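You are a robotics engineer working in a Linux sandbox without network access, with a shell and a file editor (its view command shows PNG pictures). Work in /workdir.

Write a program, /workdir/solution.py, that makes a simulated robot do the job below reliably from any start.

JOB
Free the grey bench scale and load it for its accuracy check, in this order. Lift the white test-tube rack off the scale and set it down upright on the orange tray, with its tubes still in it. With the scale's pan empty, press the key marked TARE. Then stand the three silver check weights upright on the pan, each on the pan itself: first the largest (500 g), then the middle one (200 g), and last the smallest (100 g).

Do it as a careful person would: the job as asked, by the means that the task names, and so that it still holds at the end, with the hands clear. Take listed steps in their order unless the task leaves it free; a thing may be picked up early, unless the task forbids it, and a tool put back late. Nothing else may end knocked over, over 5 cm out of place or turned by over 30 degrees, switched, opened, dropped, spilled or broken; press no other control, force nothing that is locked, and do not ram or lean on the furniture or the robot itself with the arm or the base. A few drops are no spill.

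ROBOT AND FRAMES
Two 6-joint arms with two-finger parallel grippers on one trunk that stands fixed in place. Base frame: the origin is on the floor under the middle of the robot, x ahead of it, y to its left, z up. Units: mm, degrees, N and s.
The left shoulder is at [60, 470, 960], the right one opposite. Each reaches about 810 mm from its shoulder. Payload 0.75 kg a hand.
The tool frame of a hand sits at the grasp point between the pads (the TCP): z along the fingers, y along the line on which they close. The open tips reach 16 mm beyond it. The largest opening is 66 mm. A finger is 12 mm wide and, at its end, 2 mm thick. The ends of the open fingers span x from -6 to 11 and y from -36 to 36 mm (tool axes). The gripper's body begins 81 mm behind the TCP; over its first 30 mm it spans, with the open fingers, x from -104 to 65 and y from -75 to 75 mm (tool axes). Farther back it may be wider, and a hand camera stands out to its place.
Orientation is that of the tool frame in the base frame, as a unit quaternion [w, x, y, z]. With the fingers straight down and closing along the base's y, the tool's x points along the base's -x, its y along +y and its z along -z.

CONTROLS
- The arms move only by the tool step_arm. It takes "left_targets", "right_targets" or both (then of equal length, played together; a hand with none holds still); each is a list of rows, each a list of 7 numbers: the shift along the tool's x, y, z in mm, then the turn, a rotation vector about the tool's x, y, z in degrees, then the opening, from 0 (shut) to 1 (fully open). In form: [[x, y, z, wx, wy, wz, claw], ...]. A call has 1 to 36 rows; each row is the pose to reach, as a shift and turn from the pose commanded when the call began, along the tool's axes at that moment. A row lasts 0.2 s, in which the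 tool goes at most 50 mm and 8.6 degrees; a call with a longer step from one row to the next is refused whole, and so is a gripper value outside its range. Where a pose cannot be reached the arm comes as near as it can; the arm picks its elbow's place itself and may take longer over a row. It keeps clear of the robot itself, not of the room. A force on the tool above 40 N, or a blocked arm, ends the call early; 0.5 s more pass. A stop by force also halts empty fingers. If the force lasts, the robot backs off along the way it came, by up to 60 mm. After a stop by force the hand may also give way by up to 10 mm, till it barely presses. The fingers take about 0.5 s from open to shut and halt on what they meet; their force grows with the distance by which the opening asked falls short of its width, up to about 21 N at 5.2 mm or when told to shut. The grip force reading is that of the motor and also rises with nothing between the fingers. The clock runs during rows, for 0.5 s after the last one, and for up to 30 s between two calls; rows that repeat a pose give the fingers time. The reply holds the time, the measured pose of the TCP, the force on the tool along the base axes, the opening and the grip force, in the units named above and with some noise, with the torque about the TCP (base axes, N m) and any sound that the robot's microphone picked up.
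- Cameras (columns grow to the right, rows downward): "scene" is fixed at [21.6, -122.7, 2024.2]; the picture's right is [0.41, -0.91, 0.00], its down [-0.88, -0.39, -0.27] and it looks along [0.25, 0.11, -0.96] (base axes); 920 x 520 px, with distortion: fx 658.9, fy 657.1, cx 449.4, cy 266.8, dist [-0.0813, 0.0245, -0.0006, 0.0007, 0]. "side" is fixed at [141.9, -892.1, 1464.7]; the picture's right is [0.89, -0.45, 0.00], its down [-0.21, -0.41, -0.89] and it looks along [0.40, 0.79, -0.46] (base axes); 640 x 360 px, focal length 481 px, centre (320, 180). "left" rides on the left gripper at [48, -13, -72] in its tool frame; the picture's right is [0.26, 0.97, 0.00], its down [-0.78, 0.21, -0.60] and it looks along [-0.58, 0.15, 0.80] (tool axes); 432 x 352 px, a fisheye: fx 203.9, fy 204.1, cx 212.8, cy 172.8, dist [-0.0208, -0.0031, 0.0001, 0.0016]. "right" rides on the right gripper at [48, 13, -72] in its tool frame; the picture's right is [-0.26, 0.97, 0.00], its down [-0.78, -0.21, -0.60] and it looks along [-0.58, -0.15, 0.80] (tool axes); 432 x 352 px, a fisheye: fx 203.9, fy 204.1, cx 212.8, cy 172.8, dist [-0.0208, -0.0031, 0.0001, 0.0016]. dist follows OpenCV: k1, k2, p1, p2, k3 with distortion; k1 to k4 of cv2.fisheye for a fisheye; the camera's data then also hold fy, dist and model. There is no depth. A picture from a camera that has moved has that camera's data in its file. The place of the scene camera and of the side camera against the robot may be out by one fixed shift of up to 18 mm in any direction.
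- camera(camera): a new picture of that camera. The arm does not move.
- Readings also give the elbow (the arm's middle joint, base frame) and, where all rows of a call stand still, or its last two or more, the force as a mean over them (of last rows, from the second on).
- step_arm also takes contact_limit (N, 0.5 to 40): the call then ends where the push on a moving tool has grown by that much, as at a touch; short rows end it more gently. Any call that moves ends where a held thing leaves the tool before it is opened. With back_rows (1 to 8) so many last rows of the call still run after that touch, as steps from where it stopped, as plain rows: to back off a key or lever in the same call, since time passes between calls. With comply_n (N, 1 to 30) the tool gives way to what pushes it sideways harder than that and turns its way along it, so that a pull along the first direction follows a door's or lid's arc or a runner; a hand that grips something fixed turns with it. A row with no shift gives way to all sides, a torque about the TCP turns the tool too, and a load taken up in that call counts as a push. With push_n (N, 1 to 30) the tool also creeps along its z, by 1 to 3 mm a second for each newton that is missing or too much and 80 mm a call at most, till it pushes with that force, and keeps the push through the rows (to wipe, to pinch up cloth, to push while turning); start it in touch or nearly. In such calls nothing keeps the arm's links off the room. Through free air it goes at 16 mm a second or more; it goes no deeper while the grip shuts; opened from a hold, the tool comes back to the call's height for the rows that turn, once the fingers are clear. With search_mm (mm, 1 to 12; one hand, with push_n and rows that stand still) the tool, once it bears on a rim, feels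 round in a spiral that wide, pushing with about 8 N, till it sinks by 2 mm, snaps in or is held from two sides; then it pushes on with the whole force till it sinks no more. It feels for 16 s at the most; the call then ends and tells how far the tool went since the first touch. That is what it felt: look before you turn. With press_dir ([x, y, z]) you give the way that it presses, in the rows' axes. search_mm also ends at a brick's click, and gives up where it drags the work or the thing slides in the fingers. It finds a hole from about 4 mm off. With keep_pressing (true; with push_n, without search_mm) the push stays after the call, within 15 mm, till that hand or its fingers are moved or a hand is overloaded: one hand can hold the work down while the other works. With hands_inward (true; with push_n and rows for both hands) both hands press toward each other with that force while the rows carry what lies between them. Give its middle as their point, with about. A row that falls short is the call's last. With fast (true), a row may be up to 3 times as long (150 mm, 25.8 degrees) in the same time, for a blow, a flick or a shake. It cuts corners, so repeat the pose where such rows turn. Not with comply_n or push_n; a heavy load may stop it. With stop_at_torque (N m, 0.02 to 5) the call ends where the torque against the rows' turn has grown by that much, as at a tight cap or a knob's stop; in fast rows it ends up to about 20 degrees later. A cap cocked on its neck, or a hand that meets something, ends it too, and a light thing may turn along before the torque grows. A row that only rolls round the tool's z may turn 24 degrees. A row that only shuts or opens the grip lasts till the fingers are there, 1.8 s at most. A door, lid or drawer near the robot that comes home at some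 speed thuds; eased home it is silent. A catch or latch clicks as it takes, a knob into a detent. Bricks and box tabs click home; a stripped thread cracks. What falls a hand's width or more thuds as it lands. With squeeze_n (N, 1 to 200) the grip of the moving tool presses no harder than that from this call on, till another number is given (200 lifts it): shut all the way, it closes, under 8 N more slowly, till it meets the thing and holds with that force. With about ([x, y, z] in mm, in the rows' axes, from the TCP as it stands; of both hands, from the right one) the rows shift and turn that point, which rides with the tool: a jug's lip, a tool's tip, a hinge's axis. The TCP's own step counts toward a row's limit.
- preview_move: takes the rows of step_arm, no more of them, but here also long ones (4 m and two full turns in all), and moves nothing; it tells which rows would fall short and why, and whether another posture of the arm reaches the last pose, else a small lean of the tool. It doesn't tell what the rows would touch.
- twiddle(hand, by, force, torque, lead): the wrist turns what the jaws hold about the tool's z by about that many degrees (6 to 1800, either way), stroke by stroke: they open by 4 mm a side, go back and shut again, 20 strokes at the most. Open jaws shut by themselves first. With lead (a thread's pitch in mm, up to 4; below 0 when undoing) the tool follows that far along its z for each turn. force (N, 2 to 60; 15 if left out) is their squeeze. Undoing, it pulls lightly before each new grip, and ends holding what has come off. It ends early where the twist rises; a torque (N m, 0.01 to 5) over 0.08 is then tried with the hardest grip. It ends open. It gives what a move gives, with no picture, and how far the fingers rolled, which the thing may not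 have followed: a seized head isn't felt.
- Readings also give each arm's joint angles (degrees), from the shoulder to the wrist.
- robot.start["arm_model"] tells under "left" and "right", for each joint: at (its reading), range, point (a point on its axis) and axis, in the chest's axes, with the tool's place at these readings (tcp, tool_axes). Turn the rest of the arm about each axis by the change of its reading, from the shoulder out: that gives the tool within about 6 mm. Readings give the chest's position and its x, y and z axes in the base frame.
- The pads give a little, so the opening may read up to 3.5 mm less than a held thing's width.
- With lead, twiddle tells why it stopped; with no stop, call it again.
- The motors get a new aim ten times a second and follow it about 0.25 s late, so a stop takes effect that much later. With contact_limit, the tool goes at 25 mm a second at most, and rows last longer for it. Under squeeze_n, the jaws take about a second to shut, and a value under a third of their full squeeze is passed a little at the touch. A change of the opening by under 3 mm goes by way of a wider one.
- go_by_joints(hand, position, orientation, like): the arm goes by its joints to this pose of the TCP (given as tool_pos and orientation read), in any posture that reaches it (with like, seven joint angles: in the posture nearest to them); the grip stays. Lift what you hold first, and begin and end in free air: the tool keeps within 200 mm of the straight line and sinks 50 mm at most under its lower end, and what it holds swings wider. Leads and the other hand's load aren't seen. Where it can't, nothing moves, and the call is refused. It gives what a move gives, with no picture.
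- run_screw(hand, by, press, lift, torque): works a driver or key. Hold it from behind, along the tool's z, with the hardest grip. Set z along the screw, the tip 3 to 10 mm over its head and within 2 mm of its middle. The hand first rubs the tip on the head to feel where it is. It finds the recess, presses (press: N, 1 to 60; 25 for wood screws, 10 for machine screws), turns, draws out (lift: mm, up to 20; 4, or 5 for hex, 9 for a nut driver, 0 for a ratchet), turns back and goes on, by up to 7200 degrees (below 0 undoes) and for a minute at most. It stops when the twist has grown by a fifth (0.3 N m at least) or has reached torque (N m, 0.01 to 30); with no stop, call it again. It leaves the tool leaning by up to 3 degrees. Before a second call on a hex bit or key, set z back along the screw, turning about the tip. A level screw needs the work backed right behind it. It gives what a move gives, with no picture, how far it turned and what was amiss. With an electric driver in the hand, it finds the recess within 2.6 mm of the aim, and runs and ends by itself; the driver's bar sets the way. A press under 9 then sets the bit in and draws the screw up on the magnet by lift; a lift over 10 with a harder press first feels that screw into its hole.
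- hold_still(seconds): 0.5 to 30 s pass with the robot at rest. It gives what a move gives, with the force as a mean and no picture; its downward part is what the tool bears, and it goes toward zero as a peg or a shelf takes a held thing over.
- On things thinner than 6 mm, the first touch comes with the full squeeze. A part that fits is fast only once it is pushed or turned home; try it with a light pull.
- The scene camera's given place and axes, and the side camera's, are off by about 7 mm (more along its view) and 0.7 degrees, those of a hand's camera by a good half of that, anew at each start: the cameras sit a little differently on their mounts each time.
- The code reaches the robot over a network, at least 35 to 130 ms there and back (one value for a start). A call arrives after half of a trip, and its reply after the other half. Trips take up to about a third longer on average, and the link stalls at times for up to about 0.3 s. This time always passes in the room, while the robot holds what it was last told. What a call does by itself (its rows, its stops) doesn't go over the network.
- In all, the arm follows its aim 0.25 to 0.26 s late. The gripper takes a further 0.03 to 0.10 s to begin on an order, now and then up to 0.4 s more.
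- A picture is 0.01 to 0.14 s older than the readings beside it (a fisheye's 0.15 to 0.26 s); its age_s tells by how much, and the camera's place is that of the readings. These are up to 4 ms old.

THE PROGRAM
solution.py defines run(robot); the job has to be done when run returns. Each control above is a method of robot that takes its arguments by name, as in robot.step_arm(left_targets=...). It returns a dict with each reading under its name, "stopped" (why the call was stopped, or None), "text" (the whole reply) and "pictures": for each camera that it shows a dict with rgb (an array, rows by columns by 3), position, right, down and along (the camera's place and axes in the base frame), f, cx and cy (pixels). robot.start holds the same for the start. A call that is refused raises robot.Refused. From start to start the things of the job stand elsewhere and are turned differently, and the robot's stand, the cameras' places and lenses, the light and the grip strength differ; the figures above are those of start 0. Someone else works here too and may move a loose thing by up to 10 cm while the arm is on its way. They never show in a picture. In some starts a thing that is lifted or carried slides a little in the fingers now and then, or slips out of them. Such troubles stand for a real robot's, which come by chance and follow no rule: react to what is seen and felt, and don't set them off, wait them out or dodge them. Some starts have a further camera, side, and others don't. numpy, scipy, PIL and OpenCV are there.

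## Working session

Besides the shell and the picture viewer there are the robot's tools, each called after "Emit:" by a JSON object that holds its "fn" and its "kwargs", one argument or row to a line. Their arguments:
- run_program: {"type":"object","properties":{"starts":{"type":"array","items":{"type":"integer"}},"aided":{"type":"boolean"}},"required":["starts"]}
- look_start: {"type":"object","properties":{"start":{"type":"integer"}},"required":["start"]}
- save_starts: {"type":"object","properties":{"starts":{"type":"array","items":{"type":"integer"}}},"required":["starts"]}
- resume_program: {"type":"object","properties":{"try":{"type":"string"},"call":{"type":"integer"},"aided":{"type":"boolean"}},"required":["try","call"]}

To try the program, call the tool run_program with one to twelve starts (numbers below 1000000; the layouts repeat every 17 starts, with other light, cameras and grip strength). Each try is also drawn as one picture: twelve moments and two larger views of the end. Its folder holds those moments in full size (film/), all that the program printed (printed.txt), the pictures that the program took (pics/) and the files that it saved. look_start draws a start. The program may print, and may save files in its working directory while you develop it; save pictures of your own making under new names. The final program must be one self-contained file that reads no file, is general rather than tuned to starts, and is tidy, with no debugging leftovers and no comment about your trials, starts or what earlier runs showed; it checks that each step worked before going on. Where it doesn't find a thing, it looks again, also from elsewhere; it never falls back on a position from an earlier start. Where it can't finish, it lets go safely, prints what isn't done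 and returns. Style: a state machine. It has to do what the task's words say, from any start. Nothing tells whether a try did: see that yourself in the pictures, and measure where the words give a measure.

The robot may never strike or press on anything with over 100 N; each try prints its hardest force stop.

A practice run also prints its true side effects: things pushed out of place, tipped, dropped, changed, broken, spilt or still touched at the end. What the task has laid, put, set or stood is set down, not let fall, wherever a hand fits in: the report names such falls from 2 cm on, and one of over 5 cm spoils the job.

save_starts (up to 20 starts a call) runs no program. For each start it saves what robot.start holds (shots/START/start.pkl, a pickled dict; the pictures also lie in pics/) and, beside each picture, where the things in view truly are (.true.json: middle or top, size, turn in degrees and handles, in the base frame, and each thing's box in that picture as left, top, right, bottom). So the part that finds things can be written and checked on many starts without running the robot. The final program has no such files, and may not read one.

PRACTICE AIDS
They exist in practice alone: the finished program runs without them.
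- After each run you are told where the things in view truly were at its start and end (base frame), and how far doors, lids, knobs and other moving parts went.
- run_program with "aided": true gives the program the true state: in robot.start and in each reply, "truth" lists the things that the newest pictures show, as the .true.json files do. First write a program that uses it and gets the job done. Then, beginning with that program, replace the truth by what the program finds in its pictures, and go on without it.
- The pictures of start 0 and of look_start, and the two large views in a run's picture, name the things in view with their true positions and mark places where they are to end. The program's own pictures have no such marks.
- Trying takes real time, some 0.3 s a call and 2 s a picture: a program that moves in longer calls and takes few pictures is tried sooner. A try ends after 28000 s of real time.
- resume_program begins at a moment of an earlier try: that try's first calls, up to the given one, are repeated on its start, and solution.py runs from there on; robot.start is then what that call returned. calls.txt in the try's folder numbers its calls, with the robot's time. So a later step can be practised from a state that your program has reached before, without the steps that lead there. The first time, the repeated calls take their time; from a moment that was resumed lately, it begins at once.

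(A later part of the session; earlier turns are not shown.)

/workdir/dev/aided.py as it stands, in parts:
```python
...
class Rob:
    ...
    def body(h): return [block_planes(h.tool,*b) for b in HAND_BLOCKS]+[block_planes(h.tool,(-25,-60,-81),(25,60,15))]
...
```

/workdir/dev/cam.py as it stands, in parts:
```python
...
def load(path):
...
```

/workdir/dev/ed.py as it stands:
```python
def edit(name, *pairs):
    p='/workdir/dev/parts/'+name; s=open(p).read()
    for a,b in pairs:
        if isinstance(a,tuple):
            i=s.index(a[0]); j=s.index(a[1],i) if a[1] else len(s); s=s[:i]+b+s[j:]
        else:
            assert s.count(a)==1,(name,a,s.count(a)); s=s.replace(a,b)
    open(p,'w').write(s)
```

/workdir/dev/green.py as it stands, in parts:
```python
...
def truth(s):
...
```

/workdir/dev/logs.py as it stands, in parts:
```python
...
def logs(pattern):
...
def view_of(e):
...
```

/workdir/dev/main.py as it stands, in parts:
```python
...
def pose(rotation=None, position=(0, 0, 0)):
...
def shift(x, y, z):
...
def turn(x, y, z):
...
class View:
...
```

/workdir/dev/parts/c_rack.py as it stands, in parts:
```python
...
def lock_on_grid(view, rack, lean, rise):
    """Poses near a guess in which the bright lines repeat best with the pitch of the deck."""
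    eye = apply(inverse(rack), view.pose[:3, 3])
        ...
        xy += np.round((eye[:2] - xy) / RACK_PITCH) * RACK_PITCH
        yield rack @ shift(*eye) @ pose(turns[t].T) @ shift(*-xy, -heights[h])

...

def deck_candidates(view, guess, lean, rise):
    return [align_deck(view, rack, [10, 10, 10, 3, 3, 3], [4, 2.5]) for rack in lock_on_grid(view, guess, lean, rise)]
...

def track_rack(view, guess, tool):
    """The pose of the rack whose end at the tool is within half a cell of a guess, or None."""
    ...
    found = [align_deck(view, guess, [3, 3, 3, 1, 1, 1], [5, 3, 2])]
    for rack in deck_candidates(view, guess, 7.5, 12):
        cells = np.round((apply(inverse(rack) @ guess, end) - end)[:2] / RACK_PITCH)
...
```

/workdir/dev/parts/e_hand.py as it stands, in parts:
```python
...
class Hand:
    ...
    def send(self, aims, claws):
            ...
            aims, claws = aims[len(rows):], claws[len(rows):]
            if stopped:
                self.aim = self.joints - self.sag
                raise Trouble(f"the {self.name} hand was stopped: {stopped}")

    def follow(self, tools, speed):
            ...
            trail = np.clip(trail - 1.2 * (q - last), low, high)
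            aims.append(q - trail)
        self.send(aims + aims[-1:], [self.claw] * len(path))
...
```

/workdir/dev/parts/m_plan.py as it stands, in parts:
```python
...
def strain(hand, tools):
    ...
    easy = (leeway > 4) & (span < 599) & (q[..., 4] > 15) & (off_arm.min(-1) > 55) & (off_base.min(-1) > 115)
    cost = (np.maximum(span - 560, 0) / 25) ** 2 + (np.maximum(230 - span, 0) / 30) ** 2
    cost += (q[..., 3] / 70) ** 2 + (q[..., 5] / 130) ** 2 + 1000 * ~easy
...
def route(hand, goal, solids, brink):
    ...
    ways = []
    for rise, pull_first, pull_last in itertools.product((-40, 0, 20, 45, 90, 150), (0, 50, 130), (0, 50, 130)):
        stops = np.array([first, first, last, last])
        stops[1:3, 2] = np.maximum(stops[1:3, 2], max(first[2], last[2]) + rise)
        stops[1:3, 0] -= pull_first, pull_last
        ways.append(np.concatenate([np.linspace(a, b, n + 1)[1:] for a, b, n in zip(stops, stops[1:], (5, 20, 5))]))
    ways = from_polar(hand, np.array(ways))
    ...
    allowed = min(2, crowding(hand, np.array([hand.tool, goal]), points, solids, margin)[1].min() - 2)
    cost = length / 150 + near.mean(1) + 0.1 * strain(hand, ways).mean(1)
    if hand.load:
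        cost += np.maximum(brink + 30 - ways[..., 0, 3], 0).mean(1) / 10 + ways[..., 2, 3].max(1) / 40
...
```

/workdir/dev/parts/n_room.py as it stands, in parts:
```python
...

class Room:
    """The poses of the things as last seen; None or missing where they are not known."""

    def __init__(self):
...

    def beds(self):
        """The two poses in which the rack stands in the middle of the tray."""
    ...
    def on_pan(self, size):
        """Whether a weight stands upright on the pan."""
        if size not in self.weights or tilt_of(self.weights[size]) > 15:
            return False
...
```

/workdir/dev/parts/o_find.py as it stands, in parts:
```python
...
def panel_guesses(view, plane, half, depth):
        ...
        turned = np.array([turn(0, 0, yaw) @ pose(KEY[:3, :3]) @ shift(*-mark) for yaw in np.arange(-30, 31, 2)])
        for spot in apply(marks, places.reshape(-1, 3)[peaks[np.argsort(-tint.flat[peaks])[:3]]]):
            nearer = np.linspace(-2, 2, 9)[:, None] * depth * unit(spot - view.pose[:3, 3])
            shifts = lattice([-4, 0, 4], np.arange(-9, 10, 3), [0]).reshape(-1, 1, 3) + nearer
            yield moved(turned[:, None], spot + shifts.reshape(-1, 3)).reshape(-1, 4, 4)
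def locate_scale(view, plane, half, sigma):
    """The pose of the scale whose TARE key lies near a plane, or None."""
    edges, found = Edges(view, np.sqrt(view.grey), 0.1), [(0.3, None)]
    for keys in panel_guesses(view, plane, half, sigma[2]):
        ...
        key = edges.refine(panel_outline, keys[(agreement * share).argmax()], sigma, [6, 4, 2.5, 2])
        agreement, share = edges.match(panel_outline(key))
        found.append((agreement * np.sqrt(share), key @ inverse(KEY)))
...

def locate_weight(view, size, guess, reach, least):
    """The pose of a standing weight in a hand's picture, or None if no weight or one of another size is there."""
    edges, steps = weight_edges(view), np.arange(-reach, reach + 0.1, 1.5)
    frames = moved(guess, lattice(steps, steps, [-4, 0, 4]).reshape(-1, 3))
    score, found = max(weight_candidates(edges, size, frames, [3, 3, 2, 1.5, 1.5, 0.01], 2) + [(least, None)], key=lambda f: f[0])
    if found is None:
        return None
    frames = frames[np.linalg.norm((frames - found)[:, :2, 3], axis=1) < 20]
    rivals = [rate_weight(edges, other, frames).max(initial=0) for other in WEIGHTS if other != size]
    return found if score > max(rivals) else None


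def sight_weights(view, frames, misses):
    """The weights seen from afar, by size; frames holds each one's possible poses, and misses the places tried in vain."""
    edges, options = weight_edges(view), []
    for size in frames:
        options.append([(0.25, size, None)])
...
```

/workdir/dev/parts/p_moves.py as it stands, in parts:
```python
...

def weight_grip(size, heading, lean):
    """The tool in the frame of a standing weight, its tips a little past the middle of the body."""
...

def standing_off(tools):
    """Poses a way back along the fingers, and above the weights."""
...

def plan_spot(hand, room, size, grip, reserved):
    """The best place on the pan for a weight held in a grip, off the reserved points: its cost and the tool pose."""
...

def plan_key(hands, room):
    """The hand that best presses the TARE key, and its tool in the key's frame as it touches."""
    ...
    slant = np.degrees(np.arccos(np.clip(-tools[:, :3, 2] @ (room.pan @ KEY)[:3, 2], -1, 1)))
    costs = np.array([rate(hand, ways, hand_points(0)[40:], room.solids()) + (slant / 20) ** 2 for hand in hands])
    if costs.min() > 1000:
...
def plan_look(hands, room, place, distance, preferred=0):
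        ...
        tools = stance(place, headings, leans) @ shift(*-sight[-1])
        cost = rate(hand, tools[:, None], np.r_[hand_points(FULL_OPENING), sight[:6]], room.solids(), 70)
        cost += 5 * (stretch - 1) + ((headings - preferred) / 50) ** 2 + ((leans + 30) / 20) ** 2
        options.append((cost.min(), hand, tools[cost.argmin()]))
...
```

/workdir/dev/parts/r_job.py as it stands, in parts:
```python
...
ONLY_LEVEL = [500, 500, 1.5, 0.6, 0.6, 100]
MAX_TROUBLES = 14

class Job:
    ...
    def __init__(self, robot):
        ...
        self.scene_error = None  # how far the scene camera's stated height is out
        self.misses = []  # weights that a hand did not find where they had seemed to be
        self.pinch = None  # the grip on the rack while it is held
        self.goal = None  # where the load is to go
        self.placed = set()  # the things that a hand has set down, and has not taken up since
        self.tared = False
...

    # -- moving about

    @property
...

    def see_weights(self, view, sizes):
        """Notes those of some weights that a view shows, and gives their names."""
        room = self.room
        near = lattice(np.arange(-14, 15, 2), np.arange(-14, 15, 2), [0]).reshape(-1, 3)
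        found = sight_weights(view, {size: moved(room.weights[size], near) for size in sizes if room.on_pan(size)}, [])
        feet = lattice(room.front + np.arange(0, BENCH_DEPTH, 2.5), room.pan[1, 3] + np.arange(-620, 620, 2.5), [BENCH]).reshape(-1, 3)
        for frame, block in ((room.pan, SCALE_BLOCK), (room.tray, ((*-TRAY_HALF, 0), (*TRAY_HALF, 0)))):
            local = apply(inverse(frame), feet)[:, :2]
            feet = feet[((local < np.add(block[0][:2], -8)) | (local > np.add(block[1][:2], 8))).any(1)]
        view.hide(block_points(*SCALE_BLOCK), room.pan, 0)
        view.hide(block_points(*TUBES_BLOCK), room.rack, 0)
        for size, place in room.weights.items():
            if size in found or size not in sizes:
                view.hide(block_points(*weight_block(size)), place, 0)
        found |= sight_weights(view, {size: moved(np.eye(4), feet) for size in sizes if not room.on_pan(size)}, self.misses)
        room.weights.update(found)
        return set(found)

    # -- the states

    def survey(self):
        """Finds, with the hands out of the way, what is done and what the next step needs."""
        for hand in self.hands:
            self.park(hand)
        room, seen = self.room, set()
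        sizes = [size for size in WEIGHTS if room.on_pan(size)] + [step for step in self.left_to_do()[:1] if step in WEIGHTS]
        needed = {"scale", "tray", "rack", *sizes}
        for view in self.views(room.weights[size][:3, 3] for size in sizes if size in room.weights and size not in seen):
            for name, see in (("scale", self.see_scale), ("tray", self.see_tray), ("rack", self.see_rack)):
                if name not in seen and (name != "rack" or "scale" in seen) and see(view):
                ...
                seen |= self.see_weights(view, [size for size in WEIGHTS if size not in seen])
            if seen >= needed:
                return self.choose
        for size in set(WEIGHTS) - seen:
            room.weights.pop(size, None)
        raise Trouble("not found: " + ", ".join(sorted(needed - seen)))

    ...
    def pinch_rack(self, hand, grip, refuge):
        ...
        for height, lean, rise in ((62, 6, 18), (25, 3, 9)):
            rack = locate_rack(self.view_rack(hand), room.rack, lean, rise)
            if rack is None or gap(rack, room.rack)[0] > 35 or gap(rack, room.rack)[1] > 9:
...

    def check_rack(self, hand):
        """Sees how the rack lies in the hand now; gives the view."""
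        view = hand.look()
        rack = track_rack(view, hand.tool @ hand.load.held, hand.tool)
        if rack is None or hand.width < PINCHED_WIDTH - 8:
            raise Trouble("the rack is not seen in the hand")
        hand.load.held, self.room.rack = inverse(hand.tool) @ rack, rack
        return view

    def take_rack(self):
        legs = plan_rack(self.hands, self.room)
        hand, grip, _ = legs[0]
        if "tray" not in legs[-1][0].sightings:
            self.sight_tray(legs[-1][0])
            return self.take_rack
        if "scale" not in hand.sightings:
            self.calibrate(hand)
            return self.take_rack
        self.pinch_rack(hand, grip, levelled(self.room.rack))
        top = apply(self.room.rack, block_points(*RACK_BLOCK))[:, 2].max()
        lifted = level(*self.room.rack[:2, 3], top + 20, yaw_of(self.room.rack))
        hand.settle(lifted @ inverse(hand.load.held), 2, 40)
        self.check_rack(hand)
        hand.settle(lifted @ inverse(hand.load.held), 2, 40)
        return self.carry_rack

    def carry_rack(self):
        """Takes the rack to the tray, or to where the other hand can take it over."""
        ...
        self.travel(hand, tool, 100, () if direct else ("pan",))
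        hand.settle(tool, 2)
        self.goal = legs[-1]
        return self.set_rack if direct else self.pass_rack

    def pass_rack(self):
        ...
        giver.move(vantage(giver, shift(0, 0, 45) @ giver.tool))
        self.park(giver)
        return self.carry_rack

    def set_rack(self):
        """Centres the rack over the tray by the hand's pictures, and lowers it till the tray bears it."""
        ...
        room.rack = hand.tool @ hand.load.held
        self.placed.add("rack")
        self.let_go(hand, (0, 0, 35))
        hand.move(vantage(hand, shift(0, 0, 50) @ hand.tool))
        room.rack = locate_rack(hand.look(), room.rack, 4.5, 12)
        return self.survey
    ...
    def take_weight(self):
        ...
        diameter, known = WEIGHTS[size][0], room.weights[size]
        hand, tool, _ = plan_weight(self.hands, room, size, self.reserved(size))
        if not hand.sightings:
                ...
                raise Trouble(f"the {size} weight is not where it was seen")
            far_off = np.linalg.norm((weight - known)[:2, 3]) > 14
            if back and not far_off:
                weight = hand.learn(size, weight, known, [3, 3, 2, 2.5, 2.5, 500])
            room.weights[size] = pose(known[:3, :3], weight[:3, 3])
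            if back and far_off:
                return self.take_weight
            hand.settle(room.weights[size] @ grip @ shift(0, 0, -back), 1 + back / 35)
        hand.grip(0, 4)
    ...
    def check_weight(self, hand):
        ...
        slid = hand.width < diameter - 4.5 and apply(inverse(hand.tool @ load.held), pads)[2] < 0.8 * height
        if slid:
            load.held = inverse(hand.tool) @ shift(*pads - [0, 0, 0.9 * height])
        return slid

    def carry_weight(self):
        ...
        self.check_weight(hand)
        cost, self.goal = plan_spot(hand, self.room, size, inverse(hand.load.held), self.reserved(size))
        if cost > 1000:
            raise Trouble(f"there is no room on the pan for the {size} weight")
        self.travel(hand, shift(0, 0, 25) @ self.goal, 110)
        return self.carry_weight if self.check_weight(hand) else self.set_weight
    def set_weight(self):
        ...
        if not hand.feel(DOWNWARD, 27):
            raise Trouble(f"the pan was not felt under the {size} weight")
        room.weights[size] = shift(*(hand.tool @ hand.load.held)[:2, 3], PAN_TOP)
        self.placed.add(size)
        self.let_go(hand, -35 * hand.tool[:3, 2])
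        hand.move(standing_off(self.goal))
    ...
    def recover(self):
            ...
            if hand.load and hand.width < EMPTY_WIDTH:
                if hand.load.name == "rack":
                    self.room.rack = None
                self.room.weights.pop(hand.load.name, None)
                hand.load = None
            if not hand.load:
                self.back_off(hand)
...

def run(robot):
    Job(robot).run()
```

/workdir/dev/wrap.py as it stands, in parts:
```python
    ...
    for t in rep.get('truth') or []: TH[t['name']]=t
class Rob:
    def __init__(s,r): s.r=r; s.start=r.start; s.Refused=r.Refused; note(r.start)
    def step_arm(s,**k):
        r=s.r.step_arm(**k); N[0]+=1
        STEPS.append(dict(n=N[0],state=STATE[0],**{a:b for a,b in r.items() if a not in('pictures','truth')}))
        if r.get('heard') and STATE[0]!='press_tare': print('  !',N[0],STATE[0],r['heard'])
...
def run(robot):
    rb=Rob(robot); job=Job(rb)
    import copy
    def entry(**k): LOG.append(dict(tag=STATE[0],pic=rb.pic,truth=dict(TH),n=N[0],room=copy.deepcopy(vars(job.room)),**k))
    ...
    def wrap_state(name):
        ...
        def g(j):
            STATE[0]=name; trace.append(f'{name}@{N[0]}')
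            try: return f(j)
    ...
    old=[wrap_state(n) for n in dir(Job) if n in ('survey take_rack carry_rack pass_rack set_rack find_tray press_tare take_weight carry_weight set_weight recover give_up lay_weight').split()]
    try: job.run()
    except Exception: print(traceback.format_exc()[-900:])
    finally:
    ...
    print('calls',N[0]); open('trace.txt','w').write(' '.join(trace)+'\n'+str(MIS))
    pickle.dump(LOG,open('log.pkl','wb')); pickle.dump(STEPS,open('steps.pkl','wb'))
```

```bash
cd /workdir/dev
python - <<'EOF'
from ed import edit
edit('e_hand.py',
('''            if stopped:
                self.aim = self.joints - self.sag
                raise Trouble(f"the {self.name} hand was stopped: {stopped}")
''','''            if stopped or np.abs(self.joints - self.aim).max() > 6:
                self.aim = self.joints - self.sag
                raise Trouble(f"the {self.name} hand {stopped or 'fell short'}")
'''),
('aims.append(q - trail)','aims.append(np.clip(q - trail, *(JOINT_RANGE + [1, -1]).T))'))
edit('m_plan.py',
('(np.maximum(span - 560, 0) / 25) ** 2','(np.maximum(span - 525, 0) / 30) ** 2'),
('''    for rise, pull_first, pull_last in itertools.product((-40, 0, 20, 45, 90, 150), (0, 50, 130), (0, 50, 130)):
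        stops = np.array([first, first, last, last])
        stops[1:3, 2] = np.maximum(stops[1:3, 2], max(first[2], last[2]) + rise)
        stops[1:3, 0] -= pull_first, pull_last
''','''    least_leans = [-90] if hand.load or min(first[4], last[4]) > 0 else [-90, 5]
    for rise, lean, *pulls in itertools.product((-40, 0, 20, 45, 90, 150), least_leans, (0, 50, 130), (0, 50, 130)):
        stops = np.array([first, first, last, last])
        stops[1:3, 0] -= pulls
        stops[1:3, 2] = np.maximum(stops[1:3, 2], max(first[2], last[2]) + rise)
        stops[1:3, 4] = np.maximum(stops[1:3, 4], lean)
'''),
('''    cost = length / 150 + near.mean(1) + 0.1 * strain(hand, ways).mean(1)
''','''    cost = length / 150 + near.mean(1) + (0.5 if hand.load else 0.1) * strain(hand, ways).mean(1)
'''))
edit('o_find.py',
('[:3]]):\n            nearer = np.linspace(-2, 2, 9)[:, None] * depth * unit','[:20]]):\n            nearer = np.arange(-2 * depth, 2 * depth + 1, 5)[:, None] * unit'),
(('    edges, found = Edges(view, np.sqrt(view.grey), 0.1)','        agreement, share = edges.match(panel_outline(key))'),
'''    edges, rough, found = Edges(view, np.sqrt(view.grey), 0.1), [], [(0.3, None)]
    for keys in panel_guesses(view, plane, half, sigma[2]):
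        scores = np.multiply(*edges.match(carried(keys, PANEL[::2])))
        rough.append((scores.max(), keys[scores.argmax()]))
    for _, key in sorted(rough, key=lambda f: -f[0])[:4]:
        key = edges.refine(panel_outline, key, sigma, [6, 4, 2.5, 2])
'''))
edit('p_moves.py',
('''        cost = rate(hand, tools[:, None], np.r_[hand_points(FULL_OPENING), sight[:6]], room.solids(), 70)
''','''        points = np.r_[hand_points(FULL_OPENING), sight[:1 if room.front is None else 6]]
        cost = rate(hand, tools[:, None], points, room.solids(), 70)
'''))
EOF
sh mk.sh; OMP_NUM_THREADS=1 python t_sc.py | awk '{print $1, ($0 ~ /None/ ? "NONE" : "ok"), $NF}' | tr '\n' ';'; cat t_plan.py | head -30
```

```text
0 ok 2.9;1 ok 2.7;2 ok 2.6;3 ok 2.5;4 ok 2.5;5 NONE 2.0;6 ok 3.2;7 NONE 2.4;8 ok 2.8;9 ok 2.1;10 ok 3.2;11 NONE 1.7;12 ok 2.3;13 ok 3.6;14 ok 2.4;15 ok 2.5;16 ok 2.6;17 ok 2.5;18 NONE 3.3;19 ok 2.7;20 ok 3.3;21 ok 2.8;22 ok 2.9;23 ok 2.5;24 ok 2.0;25 ok 3.4;26 ok 2.8;27 ok 3.4;28 ok 3.2;29 ok 2.1;30 ok 3.1;31 ok 2.0;32 ok 1.8;33 ok 3.0;import sys,time; sys.path.insert(0,'/workdir/dev')
from main import *
from green import truth
import pickle
np.set_printoptions(precision=0,suppress=True,linewidth=200)
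class R: pass
def room_of(th,front=None):
    r=Room(); r.pan=shift(*th['scale pan']['top']); t=th['orange tray']; r.tray=level(*t['centre'][:2],TRAY_RIM,t['yaw'])
    t=th['test-tube rack']; r.rack=level(*t['centre'][:2],t['foot_top_z'][1],wrap(t['yaw'],180))
    r.weights={s:shift(*th[s+' check weight']['centre'][:2],th[s+' check weight']['foot_top_z'][0]) for s in WEIGHTS}
    r.front=r.pan[0,3]-(262 if r.pan[0,3]==511 else 182)
    return r
if __name__=='__main__':
  for s in map(int,sys.argv[1:]):
    rb=R(); rb.start=pickle.load(open(f'shots/{s}/start.pkl','rb')); room=room_of(truth(s))
    hands=[Hand(Link(rb),n) for n in ('left','right')]
    t0=time.time(); out=[]
    try:
        legs=plan_rack(hands,room)
        out.append(''); room.rack=legs[-1][2]
        h,g=plan_key(hands,room); out.append(f"key {h.name[0]} {polar(h,room.pan@KEY@g)[3:]}")
        for i,size in enumerate(WEIGHTS):
            h,t,p=plan_weight(hands,room,size,reserve(hands,room,list(WEIGHTS)[i+1:]))
            near,c=[crowding(h,approach(x),hand_points(WEIGHTS[size][0]+PLAY),room.solids((size,'bench','pan')),25)[1].min() for x in (t,p)]
            room.weights[size]=p@inverse(t)@room.weights[size]
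            out.append(f"{size[0]} {h.name[0]} {polar(h,t)[3:]} d{near:.0f} ->{(room.weights[size]-room.pan)[:2,3]}{polar(h,p)[3]:.0f} d{c:.0f}")
    except Trouble as e: out.append(str(e))
    print(s,' | '.join(out),f'{time.time()-t0:.1f}s')Traceback (most recent call last):
  File "<stdin>", line 27, in <module>
  File "/workdir/dev/ed.py", line 7, in edit
    assert s.count(a)==1,(name,a,s.count(a)); s=s.replace(a,b)
           ^^^^^^^^^^^^^
AssertionError: ('o_find.py', '[:3]]):\n            nearer = np.linspace(-2, 2, 9)[:, None] * depth * unit', 0)
```

```bash
cd /workdir/dev; python - <<'EOF'
from ed import edit
edit('o_find.py',
('[:3]]):\n' if 0 else 'np.argsort(-tint.flat[peaks])[:3]','np.argsort(-tint.flat[peaks])[:20]'),
('np.linspace(-2, 2, 9)[:, None] * depth * unit','np.arange(-2 * depth, 2 * depth + 1, 5)[:, None] * unit'),
(('    edges, found = Edges(view, np.sqrt(view.grey), 0.1)','        agreement, share = edges.match(panel_outline(key))'),
'''    edges, rough, found = Edges(view, np.sqrt(view.grey), 0.1), [], [(0.3, None)]
    for keys in panel_guesses(view, plane, half, sigma[2]):
        scores = np.multiply(*edges.match(carried(keys, PANEL[::2])))
        rough.append((scores.max(), keys[scores.argmax()]))
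    for _, key in sorted(rough, key=lambda f: -f[0])[:4]:
        key = edges.refine(panel_outline, key, sigma, [6, 4, 2.5, 2])
'''))
edit('p_moves.py',
('''        cost = rate(hand, tools[:, None], np.r_[hand_points(FULL_OPENING), sight[:6]], room.solids(), 70)
''','''        points = np.r_[hand_points(FULL_OPENING), sight[:1 if room.front is None else 6]]
        cost = rate(hand, tools[:, None], points, room.solids(), 70)
'''))
EOF
sh mk.sh; OMP_NUM_THREADS=1 python t_sc.py | awk '{print $1, ($0 ~ /None/ ? "NONE" : "ok"), $NF}' | tr '\n' ';'; sed -i "s#f'shots/#f'/workdir/shots/#" t_plan.py; cat > t_blind.py <<'EOF'
from t_plan import *
rb=R(); rb.start=pickle.load(open('/workdir/shots/5/start.pkl','rb')); hands=[Hand(Link(rb),n) for n in ('left','right')]; room=Room()
for p in [(480,0,PAN_TOP)]+[(480+a,b,880) for b in (-290,290,-480,520) for a in (-90,100)]:
    try: h,t=plan_look(hands,room,p,260); print(p,h.name,t[:3,3],polar(h,t)[3:5],len(route(h,t,room.solids(),None)))
    except Trouble as e: print(p,e)
EOF
python t_blind.py
```

```text
0 ok 1.6;1 ok 1.5;2 ok 1.8;3 ok 1.1;4 ok 1.5;5 ok 1.5;6 ok 1.4;7 ok 2.0;8 ok 1.3;9 ok 0.8;10 ok 1.6;11 ok 1.5;12 ok 0.9;13 ok 1.7;14 ok 1.6;15 ok 1.1;16 ok 1.3;17 ok 1.1;18 ok 1.7;19 ok 1.3;20 ok 1.5;21 ok 1.5;22 ok 1.1;23 ok 1.3;24 ok 1.1;25 ok 1.3;26 ok 1.6;27 ok 1.4;28 ok 1.6;29 ok 1.3;30 ok 1.4;31 ok 1.5;32 ok 1.6;33 ok 1.1;(480, 0, 961.0) right [ 101. -175. 1167.] [-37.   5.] 30
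(390, -290, 880) right [ 245. -615. 1181.] [128. -10.] 30
(580, -290, 880) right [ 226. -327. 1181.] [-11. -10.] 30
(390, 290, 880) left [ 172.  212. 1158.] [ 67. -25.] 30
(580, 290, 880) left [ 209.  287. 1160.] [ 36. -10.] 30
(390, -480, 880) right [ 283. -287. 1167.] [-69. -25.] 30
(580, -480, 880) right [ 255. -335. 1181.] [-35. -10.] 30
(390, 520, 880) left [ 240.  344. 1158.] [ 65. -25.] 30
(580, 520, 880) left [ 260.  332. 1160.] [ 50. -10.] 30
```

```bash
cd /workdir/dev; python - <<'EOF'
from ed import edit
edit('n_room.py',
('''

class Room:''','''

def lying(size, yaw):
    """The pose of a weight on its side, with its knob toward a yaw and the middle of its body over the origin."""
    diameter, height = WEIGHTS[size]
    return level(0, 0, diameter / 2, yaw) @ turn(0, 90, 0) @ shift(0, 0, -0.4 * height)


def stands(weight):
    return tilt_of(weight) < 45


def at_rest(weight):
    """A weight's pose with its axis set plumb or level."""
    if stands(weight):
        return shift(*weight[:3, 3])
    return level(*weight[:3, 3], yaw_of(weight @ turn(0, -90, 0))) @ turn(0, 90, 0)


def turned_about(size, weight, yaws):
    """Poses of a lying weight as it is turned about its middle."""
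    middle = apply(weight, [0, 0, 0.4 * WEIGHTS[size][1]])
    return np.array([level(*middle, yaw) @ shift(*-middle) @ weight for yaw in yaws])


class Room:'''),
('''    def beds(self):''','''    def bench_points(self, step):
        """Points all over the bench on both sides of the scale, but for those under the scale and the tray."""
        points = lattice(self.front + np.arange(0, BENCH_DEPTH, step), self.pan[1, 3] + np.arange(-620, 620, step), [BENCH])
        points = points.reshape(-1, 3)
        for frame, (low, high) in ((self.pan, SCALE_BLOCK), (self.tray, (-TRAY_HALF, TRAY_HALF))):
            local = apply(inverse(frame), points)[:, :2]
            points = points[((local < np.add(low[:2], -8)) | (local > np.add(high[:2], 8))).any(1)]
        return points

    def pan_points(self, step):
        return apply(self.pan, lattice(*[np.arange(-half, half, step) for half in PAN_HALF], [0]).reshape(-1, 3))

    def beds(self):'''),
('tilt_of(self.weights[size]) > 15','not stands(self.weights[size])'))
edit('o_find.py',
(('def locate_weight','def sight_weights'),
'''def locate_weight(view, size, guess, reach, least):
    """The pose of a weight in a hand's picture, or None if no weight or one of another size is there."""
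    edges, steps = weight_edges(view), np.arange(-reach, reach + 0.1, 1.5)
    guesses, sigma = guess[None], [3, 3, 2, 1.5, 1.5, 0.01]
    if not stands(guess):
        guesses, sigma = turned_about(size, guess, np.add.outer([0, 180], [-14, -7, 0, 7, 14]).flat), [2, 3, 3, 5, 1.5, 0.01]
    frames = moved(guesses[:, None], lattice(steps, steps, [-4, 0, 4]).reshape(-1, 3)).reshape(-1, 4, 4)
    score, found = max(weight_candidates(edges, size, frames, sigma, 2) + [(least, None)], key=lambda f: f[0])
    if found is None:
        return None
    frames = frames[np.linalg.norm((frames - found)[:, :2, 3], axis=1) < 20]
    rivals = [rate_weight(edges, other, frames).max(initial=0) for other in WEIGHTS if other != size]
    return found if score > max(rivals) else None


'''))
edit('p_moves.py',
(('def weight_grip','def standing_off'),
'''def weight_grips(size, headings, leans):
    """Tools in the frame of a weight, with their tips a little past the middle of its body."""
    return stance([0, 0, 0.2 * WEIGHTS[size][1] + 13], headings, leans) @ shift(-TIP[0], 0, 6 - TIP[2])


def side_grips(size, leans):
    """Grips on a lying weight at leans from its axis, each with the camera on either side."""
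    return [weight_grips(size, np.array([heading]), sign * lean) for lean in leans for heading, sign in ((0, 1), (180, -1))]


'''),
(('def plan_spot','def plan_key'),
'''def rate_grips(hand, room, size, tools, without=(), margin=25):
    points = np.r_[hand_points(WEIGHTS[size][0] + PLAY), block_points((-8, -8, 0), (16, 8, 10))]
    return rate(hand, approach(tools), points, room.solids((size, *without)), margin)


def pan_places(room, size, reserved):
    """Poses in which a weight may stand on the pan, and their costs: off its middle, or near reserved points."""
    diameter, height = WEIGHTS[size]
    spots = lattice([-60, -20, 20], np.linspace(-90, 90, 5), [0], np.arange(0, 360, 22.5)).reshape(-1, 4)
    places = room.pan @ np.array([level(*spot) for spot in spots])
    low = reserved[reserved[:, 2] < PAN_TOP + height + 20]
    apart = np.linalg.norm(places[:, None, :2, 3] - low[:, :2], axis=-1).min(1, initial=500) - diameter / 2
    return places, (spots[:, :2] ** 2).sum(1) / 110 ** 2 + 200 * np.maximum(1 - apart / 40, 0) ** 4


def handier_places(hands, room, size):
    """Other poses for a lying weight, near by and well inside the bench or the pan, and the costs of standing it up from them."""
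    weight = room.weights[size]
    shifts = lattice([-60, 0, 60], [-70, 0, 70], [0]).reshape(-1, 1, 3)
    places = moved(turned_about(size, weight, range(0, 360, 20)), shifts).reshape(-1, 4, 4)
    if weight[2, 3] > PAN_TOP:
        inside = (np.abs(apply(inverse(room.pan), places[:, :3, 3])[:, :2]) < PAN_HALF - 50).all(1)
    else:
        inside = places[:, 0, 3] > room.front + 70
    costs = [rate_grips(hand, room, size, places @ grip) for hand in hands for grip in side_grips(size, [48])[:1]]
    return places, np.min(costs, 0) + 1000 * ~inside


def plan_spot(hand, room, size, grip, places):
    """The best of some places for a weight that is held in a grip: its cost and the tool pose."""
    tools = places[0] @ grip
    cost = places[1] + rate_grips(hand, room, size, tools, ("pan",), 35)
    return cost.min(), tools[cost.argmin()]


def plan_transfer(hands, room, size, grips, places):
    """The hand that best takes a weight to one of some places, its tool poses at both ends, and those places; or None.

    The grips come in sets, and the easiest of each set is tried."""
    options = []
    for hand, alike in itertools.product(hands, grips):
        cost = rate_grips(hand, room, size, room.weights[size] @ alike)
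        grip = alike[cost.argmin()]
        options.append((cost.min() + (tilt_of(grip @ turn(0, 192, 0) @ np.eye(4)) / 25) ** 2, hand, grip))
    best, plan = 1000, None
    for cost, hand, grip in sorted(options, key=lambda option: option[0]):
        if cost < best:
            more, spot = plan_spot(hand, room, size, grip, places)
            if cost + more < best:
                best, plan = cost + more, (hand, room.weights[size] @ grip, spot, places)
    return plan


def plan_weight(hands, room, size, reserved):
    """The transfer that stands a weight on the pan, or else lays it so that this can be done."""
    places = pan_places(room, size, reserved)
    if stands(room.weights[size]):
        grips = [weight_grips(size, np.arange(0, 360, 7.5), lean) for lean in (-24, -12, 0, 12, 24, 36, 44, 52)]
        plan = plan_transfer(hands, room, size, grips, places)
    else:
        plan = (plan_transfer(hands, room, size, side_grips(size, (44, 48, 52)), places)
                or plan_transfer(hands, room, size, side_grips(size, (60, 75, 90, 105, 120)), handier_places(hands, room, size)))
    if plan is None:
        raise Trouble(f"the {size} weight is out of reach")
    return plan


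def reserve(hands, room, sizes):
    """Points over the pan that the hands will need when they bring these later weights."""
    reserved = np.zeros((0, 3))
    for size in reversed(sizes):
        with contextlib.suppress(Trouble, KeyError):
            spot = plan_weight(hands, room, size, reserved)[2]
            reserved = np.r_[reserved, carried(approach(spot), hand_points(WEIGHTS[size][0] + PLAY)).reshape(-1, 3)]
    return reserved


'''),
('''        grip = alike[cost.argmin()]
        options.append((cost.min() + (tilt_of(grip @ turn(0, 192, 0) @ np.eye(4)) / 25) ** 2, hand, grip))
''','''        grip = alike[cost.argmin()]
        lean = polar(hand, room.weights[size] @ grip)[4]
        options.append((cost.min() + ((lean - 12) / 25) ** 2, hand, grip))
'''))
EOF
sh mk.sh; cat > t_lie.py <<'EOF'
from t_plan import *
from multiprocessing import Pool
def one(s):
    rng=np.random.default_rng(s)
    rb=R(); rb.start=pickle.load(open(f'/workdir/shots/{s}/start.pkl','rb')); th=truth(s)
    if 'scale pan' not in th or any(k+' check weight' not in th for k in WEIGHTS): return ''
    room=room_of(th); hands=[Hand(Link(rb),n) for n in ('left','right')]; room.rack=room.beds()[0]; out=f'{s}: '
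    for size in WEIGHTS:
        w=room.weights[size]
        for k in range(4):
            xy=w[:2,3]+rng.normal(0,25,2); xy[0]=max(xy[0],room.front+20)
            room.weights[size]=shift(*xy,BENCH)@lying(size,rng.uniform(0,360))
            try:
                h,t,p,_=plan_weight(hands,room,size,np.zeros((0,3))); q=p@inverse(t)@room.weights[size]
                if stands(q): out+='D'
                else:
                    room.weights[size]=q
                    try: h,t,p,_=plan_weight(hands,room,size,np.zeros((0,3))); out+='T' if stands(p@inverse(t)@q) else 't'
                    except Trouble: out+='x'
            except Trouble: out+='-'
        room.weights[size]=w
        h,t,p,_=plan_weight(hands,room,size,np.zeros((0,3))); room.weights[size]=p@inverse(t)@w; out+=' '
    return out
with Pool(2) as p: print('| '.join(p.map(one,range(17))))
EOF
time OMP_NUM_THREADS=1 python t_lie.py
```

```text
0: TTTT DDTD TTDD | 1: DDDD ---- -TDT | 2: DDDT DDDD DT-D | 3: TTD- DDTD D--T | 4: -TT- ---T -T-- | 5: TTDT TDDT T-TT | 6: TT-T ---- TDDD | 7: DTDT D-T- DDDT | 8: DDTD -DTT -D-- | 9: DTT- TDDT T-D- | 10: DT-T ---- D-T- | 11: DDDD -DTD DDDD | 12: TTTD D-DT -D-- | 13: DTTD ---- TTDT | 14: DDDT TDTD ---T | 15: D-D- --DD TDDD | 16: TTTD D-TD TTT- 
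real	1m23.649s
user	2m27.426s
sys	0m3.601s
```

```bash
cd /workdir/dev; python - <<'EOF'
from ed import edit
edit('p_moves.py',
('''    return [weight_grips(size, np.array([heading]), sign * lean) for lean in leans for heading, sign in ((0, 1), (180, -1))]
''','''    rolls = np.array([0, -14, 14])
    return [weight_grips(size, rolls + heading, sign * lean) for lean in leans for heading, sign in ((0, 1), (180, -1))]
'''),
('for hand in hands for grip in side_grips(size, [48])[:1]]','for hand in hands]'),
('rate_grips(hand, room, size, places @ grip)','rate_grips(hand, room, size, places @ weight_grips(size, 0, 48))'),
('''        plan = (plan_transfer(hands, room, size, side_grips(size, (44, 48, 52)), places)
                or plan_transfer(hands, room, size, side_grips(size, (60, 75, 90, 105, 120)), handier_places(hands, room, size)))
''','''        plan = plan_transfer(hands, room, size, side_grips(size, (44, 48, 52)), places)
        plan = plan or plan_transfer(hands, room, size, side_grips(size, range(42, 139, 16)), handier_places(hands, room, size))
'''))
edit('r_job.py',
('MAX_TROUBLES = 14','MAX_TROUBLES = 12  # in any one step of the job'),
('''        self.misses = []''','''        self.backdrop = None  # the scene camera's view before the last load was taken up
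        self.fallen = {}  # for each thing that has left a hand unbidden, the pose in which it was last held
        self.misses = []'''),
('''        self.goal = None  # where the load is to go
''','''        self.goal = self.places = None  # where the load is to go, and where else it might
'''),
(('    def see_weights','    # -- the states'),
'''    def see_weights(self, view, sizes):
        """Notes those of some weights that a view shows, and gives their names."""
        room = self.room
        near = lattice(np.arange(-14, 15, 2), np.arange(-14, 15, 2), [0]).reshape(-1, 3)
        found = sight_weights(view, {size: moved(room.weights[size], near) for size in sizes if size in self.placed}, [])
        view.hide(block_points(*TUBES_BLOCK), room.rack, 0)
        for size, place in (room.weights | found).items():
            if size in found or size not in sizes:
                view.hide(block_points(*weight_block(size)), place, 0)
        for size in self.fallen.keys() & sizes:
            found |= sight_weights(view, {size: self.fallen_poses(view, size)}, self.misses)
        view.hide(block_points(*SCALE_BLOCK), room.pan, 0)
        standing = moved(np.eye(4), room.bench_points(2.5))
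        found |= sight_weights(view, {size: standing for size in sizes if size not in self.placed | set(found)}, self.misses)
        room.weights.update(found)
        return set(found)

    def fallen_poses(self, view, size):
        """The poses that a fallen weight may have, on the bench or the pan: near its fall, where the scene has changed."""
        feet = np.r_[self.room.bench_points(3), self.room.pan_points(3)]
        feet = feet[np.linalg.norm((feet - self.fallen[size][:3, 3])[:, :2], axis=1) < 350]
        if not view.fisheye:
            change = cv2.blur(np.abs(cv2.GaussianBlur(view.grey - self.backdrop.grey, (0, 0), 1.5)), (11, 11))
            feet = feet[view.sample(change, view.pixels(feet + [0, 0, WEIGHTS[size][0] / 2])) > 8]
        attitudes = np.array([np.eye(4)] + [lying(size, yaw) for yaw in range(0, 360, 15)])
        return moved(attitudes[:, None], feet).reshape(-1, 4, 4)

'''),
('''        sizes = [size for size in WEIGHTS if room.on_pan(size)] + [step for step in self.left_to_do()[:1] if step in WEIGHTS]
        needed = {"scale", "tray", "rack", *sizes}
        for view in self.views(room.weights[size][:3, 3] for size in sizes if size in room.weights and size not in seen):
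''','''        needed = {"scale", "tray", "rack", *self.placed, *self.left_to_do()[:1]} - {"tare"}
        last_seen = {"rack": room.rack} | room.weights | self.fallen
        for view in self.views(last_seen[name][:3, 3] for name in needed if name not in seen and last_seen.get(name) is not None):
'''),
('''            if seen >= needed:
                return self.choose
        for size in set(WEIGHTS) - seen:
            room.weights.pop(size, None)
''','''            if not self.fallen and not view.fisheye:
                self.backdrop = view
            if seen >= needed:
                return self.choose
        for size in set(WEIGHTS) - seen:
            room.weights.pop(size, None)
            self.placed.discard(size)
'''),
('''        hand, tool, _ = plan_weight(''','''        hand, tool, _, self.places = plan_weight('''),
('''            far_off = np.linalg.norm((weight - known)[:2, 3]) > 14
            if back and not far_off:
                weight = hand.learn(size, weight, known, [3, 3, 2, 2.5, 2.5, 500])
            room.weights[size] = pose(known[:3, :3], weight[:3, 3])
            if back and far_off:
                return self.take_weight
''','''            if back and np.linalg.norm((weight - known)[:2, 3]) > 14:
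                room.weights[size] = at_rest(moved(weight, [0, 0, known[2, 3] - weight[2, 3]]))
                return self.take_weight
            room.weights[size] = at_rest(hand.learn(size, weight, known, [3, 3, 2.5, 3, 3, 500]) if back else weight)
'''),
('''        cost, self.goal = plan_spot(hand, self.room, size, inverse(hand.load.held), self.reserved(size))
        if cost > 1000:
            raise Trouble(f"there is no room on the pan for the {size} weight")
''','''        cost, self.goal = plan_spot(hand, self.room, size, inverse(hand.load.held), self.places)
        if cost > 1000:
            raise Trouble(f"there is no room to set the {size} weight down")
'''),
('''        if slid:
            load.held = inverse(hand.tool) @ shift(*pads - [0, 0, 0.9 * height])
''','''        if slid:
            load.held = inverse(hand.tool) @ shift(*pads - [0, 0, 0.9 * height])
            self.places = pan_places(self.room, load.name, self.reserved(load.name))
'''),
('''            raise Trouble(f"the pan was not felt under the {size} weight")
        room.weights[size] = shift(*(hand.tool @ hand.load.held)[:2, 3], PAN_TOP)
        self.placed.add(size)
''','''            raise Trouble(f"nothing was felt under the {size} weight")
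        room.weights[size] = at_rest(self.goal @ hand.load.held)
        if room.on_pan(size):
            self.note_placed(size)
'''),
('''        self.placed.add("rack")
''','''        self.note_placed("rack")
'''),
('''    # -- moving about
''','''    def note_placed(self, name):
        self.placed.add(name)
        self.fallen.pop(name, None)
        self.troubles = max(self.troubles - MAX_TROUBLES // 2, 0)

    # -- moving about
'''),
('''                if hand.load.name == "rack":
                    self.room.rack = None
                self.room.weights.pop(hand.load.name, None)
                hand.load = None
''','''                self.fallen[hand.load.name] = hand.tool @ hand.load.held
                if hand.load.name == "rack":
                    self.room.rack = None
                self.room.weights.pop(hand.load.name, None)
                hand.load = None
'''),
(('    def check_rack','    def take_rack'),
'''    def check_rack(self, hand):
        """Sees how the rack lies in the hand now, or hangs on a tube that the fingers have caught; gives the view."""
        if hand.width < EMPTY_WIDTH:
            raise Trouble("the rack is no longer in the hand")
        view, guess = hand.look(), hand.tool @ hand.load.held
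        rack = track_rack(view, guess, hand.tool) if hand.width > PINCHED_WIDTH - 8 else None
        if rack is None:
            rack = locate_rack(view, shift(0, 0, -15) @ guess, 9, 30)
        if rack is None:
            raise Trouble("the rack is not seen in the hand")
        hand.load.held, self.room.rack = inverse(hand.tool) @ rack, rack
        return view

    def lift_rack(self, hand, height):
        """Levels the rack with its deck at a height, and does so again once it has sagged in the fingers."""
        lifted = level(*self.room.rack[:2, 3], height, yaw_of(self.room.rack))
        hand.settle(lifted @ inverse(hand.load.held), 2.5, 40)
        self.check_rack(hand)
        hand.settle(lifted @ inverse(hand.load.held), 2.5, 40)

'''),
(('        top = apply(self.room.rack, block_points','        return self.carry_rack\n\n    def carry_rack'),
'''        self.lift_rack(hand, apply(self.room.rack, block_points(*RACK_BLOCK))[:, 2].max() + 20)
'''),
('''        self.check_rack(hand)
        legs = plan_rack(''','''        self.check_rack(hand)
        if hand.width < PINCHED_WIDTH - 8 and gap(self.room.rack, hand.load.refuge)[0] < 40:
            self.let_go(hand, (0, 0, 60))
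            raise Trouble("the rack slipped as it was lifted")
        legs = plan_rack('''),
('''        hand.settle(tool, 2)
        self.goal = legs[-1]
''','''        self.goal = legs[-1]
'''),
('''        self.park(giver)
        return self.carry_rack
''','''        self.park(giver)
        self.lift_rack(self.holder, PAN_TOP + RACK_HEIGHT + 22)
        return self.carry_rack
'''))
s=open('wrap.py').read()
s=s.replace("    def step_arm(s,**k):\n","    def step_arm(s,**k):\n        sabotage(s,k)\n")
s=s.replace("class Rob:",'''import json,os,copy
CFG=json.load(open('/workdir/dev/cfg.json')); JOB=[None]; SNAP={}
def sabotage(s,k):
    """dev only: lets the load go part way through a carry"""
    job=JOB[0]; (key,rows),=k.items(); h=job.holder
    todo=CFG.get('drop',{})
    if h is None or STATE[0] not in('carry_weight','carry_rack') or len(rows)<9: return
    name=h.load.name+('_'+h.name if h.load.name=='rack' else '')
    if name not in todo: return
    f=todo.pop(name)
    if f<0: f=np.random.default_rng(int(abs(sum(s.start['left_joint angles'])+sum(s.start['right_tool_pos']))*100)+len(name)+int(-f)).uniform(.2,.75)
    i=int(len(rows)*f); print('  sabotage',name,'call',N[0]+1,'row',i,'of',len(rows))
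    for r in rows[i:i+2]: r[6]=min(1,(h.width+9)/66)
class Rob:''')
s=s.replace("    rb=Rob(robot); job=Job(rb)\n","""    rb=Rob(robot); first=None
    if CFG.get('resume'):
        run_,n=CFG['resume']; first,blob=pickle.load(open(f'/workdir/runs/{run_}/snap.pkl','rb'))[n]
        job=pickle.loads(blob); job.link.robot=rb; N[0]=n
        if 'left_tool_pos' in robot.start: job.link.readings=robot.start
        rb.start=job.link.readings
        for k,v in vars(Job(Old(run_))).items():
            if k not in vars(job): setattr(job,k,v)
    else: job=Job(rb); pickle.dump(robot.start,open('start.pkl','wb'))
    JOB[0]=job
""")
s=s.replace("def run(robot):","""class Old:
    def __init__(s,r): s.start=pickle.load(open('/workdir/shots/0/start.pkl','rb'))
def snap(job,name):
    rb=job.link.robot; job.link.robot=None; bd=job.backdrop
    if bd is not None:
        job.backdrop=copy.copy(bd); job.backdrop.rgb=job.backdrop.clear=None; job.backdrop.grey=bd.grey.astype(np.uint8)
    SNAP[N[0]]=(name,pickle.dumps(job)); job.link.robot=rb; job.backdrop=bd
def run(robot):""")
s=s.replace("STATE[0]=name; trace","STATE[0]=name; snap(j,name); trace")
s=s.replace("    try: job.run()\n","""    try:
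        if first:
            sv=Job.survey; once=[getattr(job,first)]
            def survey(): del job.survey; return once[0]
            job.survey=survey
        job.run()
""")
s=s.replace("    pickle.dump(LOG,","    pickle.dump(SNAP,open('snap.pkl','wb')); pickle.dump(LOG,")
open('wrap.py','w').write(s)
EOF
echo '{"drop":{"large":-1,"middle":-1,"small":-1}}' > cfg.json; sh mk.sh; cat > t_h3.py <<'EOF'
from logs import *
for e in logs('014_start3'):
    if e['n'] in (39,45):
        v=view_of(e); g=e['tool']@e['load']['held']; r=locate_rack(v,shift(0,0,-15)@g,9,30)
        print(e['n'],None if r is None else (twist(inverse(g)@r),apply(r,[0,0,-34]),tilt_of(r),deck_evidence(v,r)))
EOF
python t_h3.py; python -c "import wrap"; OMP_NUM_THREADS=1 python t_lie.py
```

```text
39 None
45 None
0: TTDT DDTD TTDD | 1: DDDD ---- -TDT | 2: DDDD DDDD DT-D | 3: TTDD DDTD D--T | 4: TTTT ---T -T-- | 5: TTDD TDDT T-TT | 6: TTTT ---- TDDD | 7: DTDT D-T- DDDT | 8: DDTD -DTT -D-- | 9: DTT- TDDT T-D- | 10: DTTT ---- D-T- | 11: DDDD TDTD DDDD | 12: TTTD D-DT -D-- | 13: DTTD ---- TTDT | 14: DDDD TDTD ---T | 15: DTD- --DD TDDD | 16: TTTD D-TD TTT- 
```

```bash
cd /workdir/dev; python - <<'EOF'
from ed import edit
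edit('c_rack.py',
('''    """Poses near a guess in which the bright lines repeat best with the pitch of the deck."""''','''    """Poses near a guess in which the bright lines repeat best with the pitch of the deck, each after its score."""'''),
('yield rack @ shift(*eye)','yield power.flat[peak], rack @ shift(*eye)'),
(('def deck_candidates','def track_rack'),
'''def deck_candidates(view, guesses, lean, rise):
    locks = sorted((lock for guess in guesses for lock in lock_on_grid(view, guess, lean, rise)), key=lambda lock: -lock[0])
    return [align_deck(view, rack, [10, 10, 10, 3, 3, 3], [4, 2.5]) for _, rack in locks[:3 + len(guesses) // 4]]


def locate_rack(view, guesses, lean, rise):
    """The pose of the rack in a hand's picture, some degrees and cells off one of some guesses, or None."""
    found = [count_cells(view, rack, 6) for rack in deck_candidates(view, guesses, lean, rise)]
    score, rack = max(found, key=lambda f: f[0])
    rack = align_deck(view, rack, [10, 10, 10, 3, 3, 3], [3, 2])
    return rack if score > 15 and deck_evidence(view, rack) > 0.55 else None


def search_rack(view, guess):
    """The pose of a rack that may have dropped, swung and tilted far from a guess, or None."""
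    swings = lattice(np.arange(-24, 25, 12), [0], np.arange(-24, 25, 12)).reshape(-1, 3)
    return locate_rack(view, [guess @ turn(0, 0, yaw) @ turn(tilt, 0, 0) for tilt, _, yaw in swings], 6, 45)


'''),
('deck_candidates(view, guess, 7.5, 12)','deck_candidates(view, [guess], 7.5, 12)'))
edit('r_job.py',
('locate_rack(self.view_rack(hand), room.rack, lean, rise)','locate_rack(self.view_rack(hand), [room.rack], lean, rise)'),
('locate_rack(view, shift(0, 0, -15) @ guess, 9, 30)','search_rack(view, shift(0, 0, -20) @ guess)'),
('locate_rack(hand.look(), room.rack, 4.5, 12)','locate_rack(hand.look(), [room.rack], 4.5, 12)'))
EOF
sh mk.sh; sed -i 's/r=locate_rack(v,shift(0,0,-15)@g,9,30)/import time; t0=time.time(); r=search_rack(v,shift(0,0,-20)@g); print(time.time()-t0)/' t_h3.py; python t_h3.py; cat > t_ev.py <<'EOF'
from logs import *
ev=[]
for run in ('014_start10','014_start13','014_start15','014_start2','014_start6','013_start1','012_start0'):
    es=[e for e in logs(run) if e['hand'] and e['tag'] in('take_rack','pass_rack','set_rack') and not e.get('load') and e['room']['rack'] is not None]
    for e in es:
        h=(inverse(e['room']['rack'])@e['tool'])[:3,3]
        if 50<h[2]<130 and abs(h[0])<70 and abs(h[1])<140:
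            v=view_of(e); r=locate_rack(v,[e['room']['rack']],6,18); ev.append(f"{run[-2:]}:{e['n']} "+('None' if r is None else f'{deck_evidence(v,r):.2f}'))
print(ev)
EOF
python t_ev.py
```

```text
2.3721368312835693
39 (array([ 48.2,  -5.8, -29.5,  -4.5,  -0.2, -25.4]), array([387.7, -48.8, 988. ]), np.float64(5.0096418944036145), np.float64(0.7256609288657584))
2.576378107070923
45 (array([ 47.6,  -5. , -29.6,  -4.2,  -1.1, -24.9]), array([387.8, -48. , 987.9]), np.float64(4.893851889440102), np.float64(0.75740647315979))
['10:13 0.73', '10:20 0.76', '10:68 0.69', '13:12 0.80', '13:14 0.85', '13:57 0.93', '15:13 0.89', '15:17 0.90', '15:59 0.93', 't2:12 0.88', 't2:16 0.83', 't2:48 0.87', 't2:55 0.89', 't2:96 0.90', 't6:12 0.87', 't6:14 0.83', 't6:36 0.81', 't6:43 0.90', 't6:81 0.87', 't1:12 0.86', 't1:16 0.80', 't1:42 0.94', 't1:44 0.92', 't1:89 0.91', 't0:38 0.92', 't0:40 0.81', 't0:62 0.77', 't0:69 0.87', 't0:107 0.89']
```

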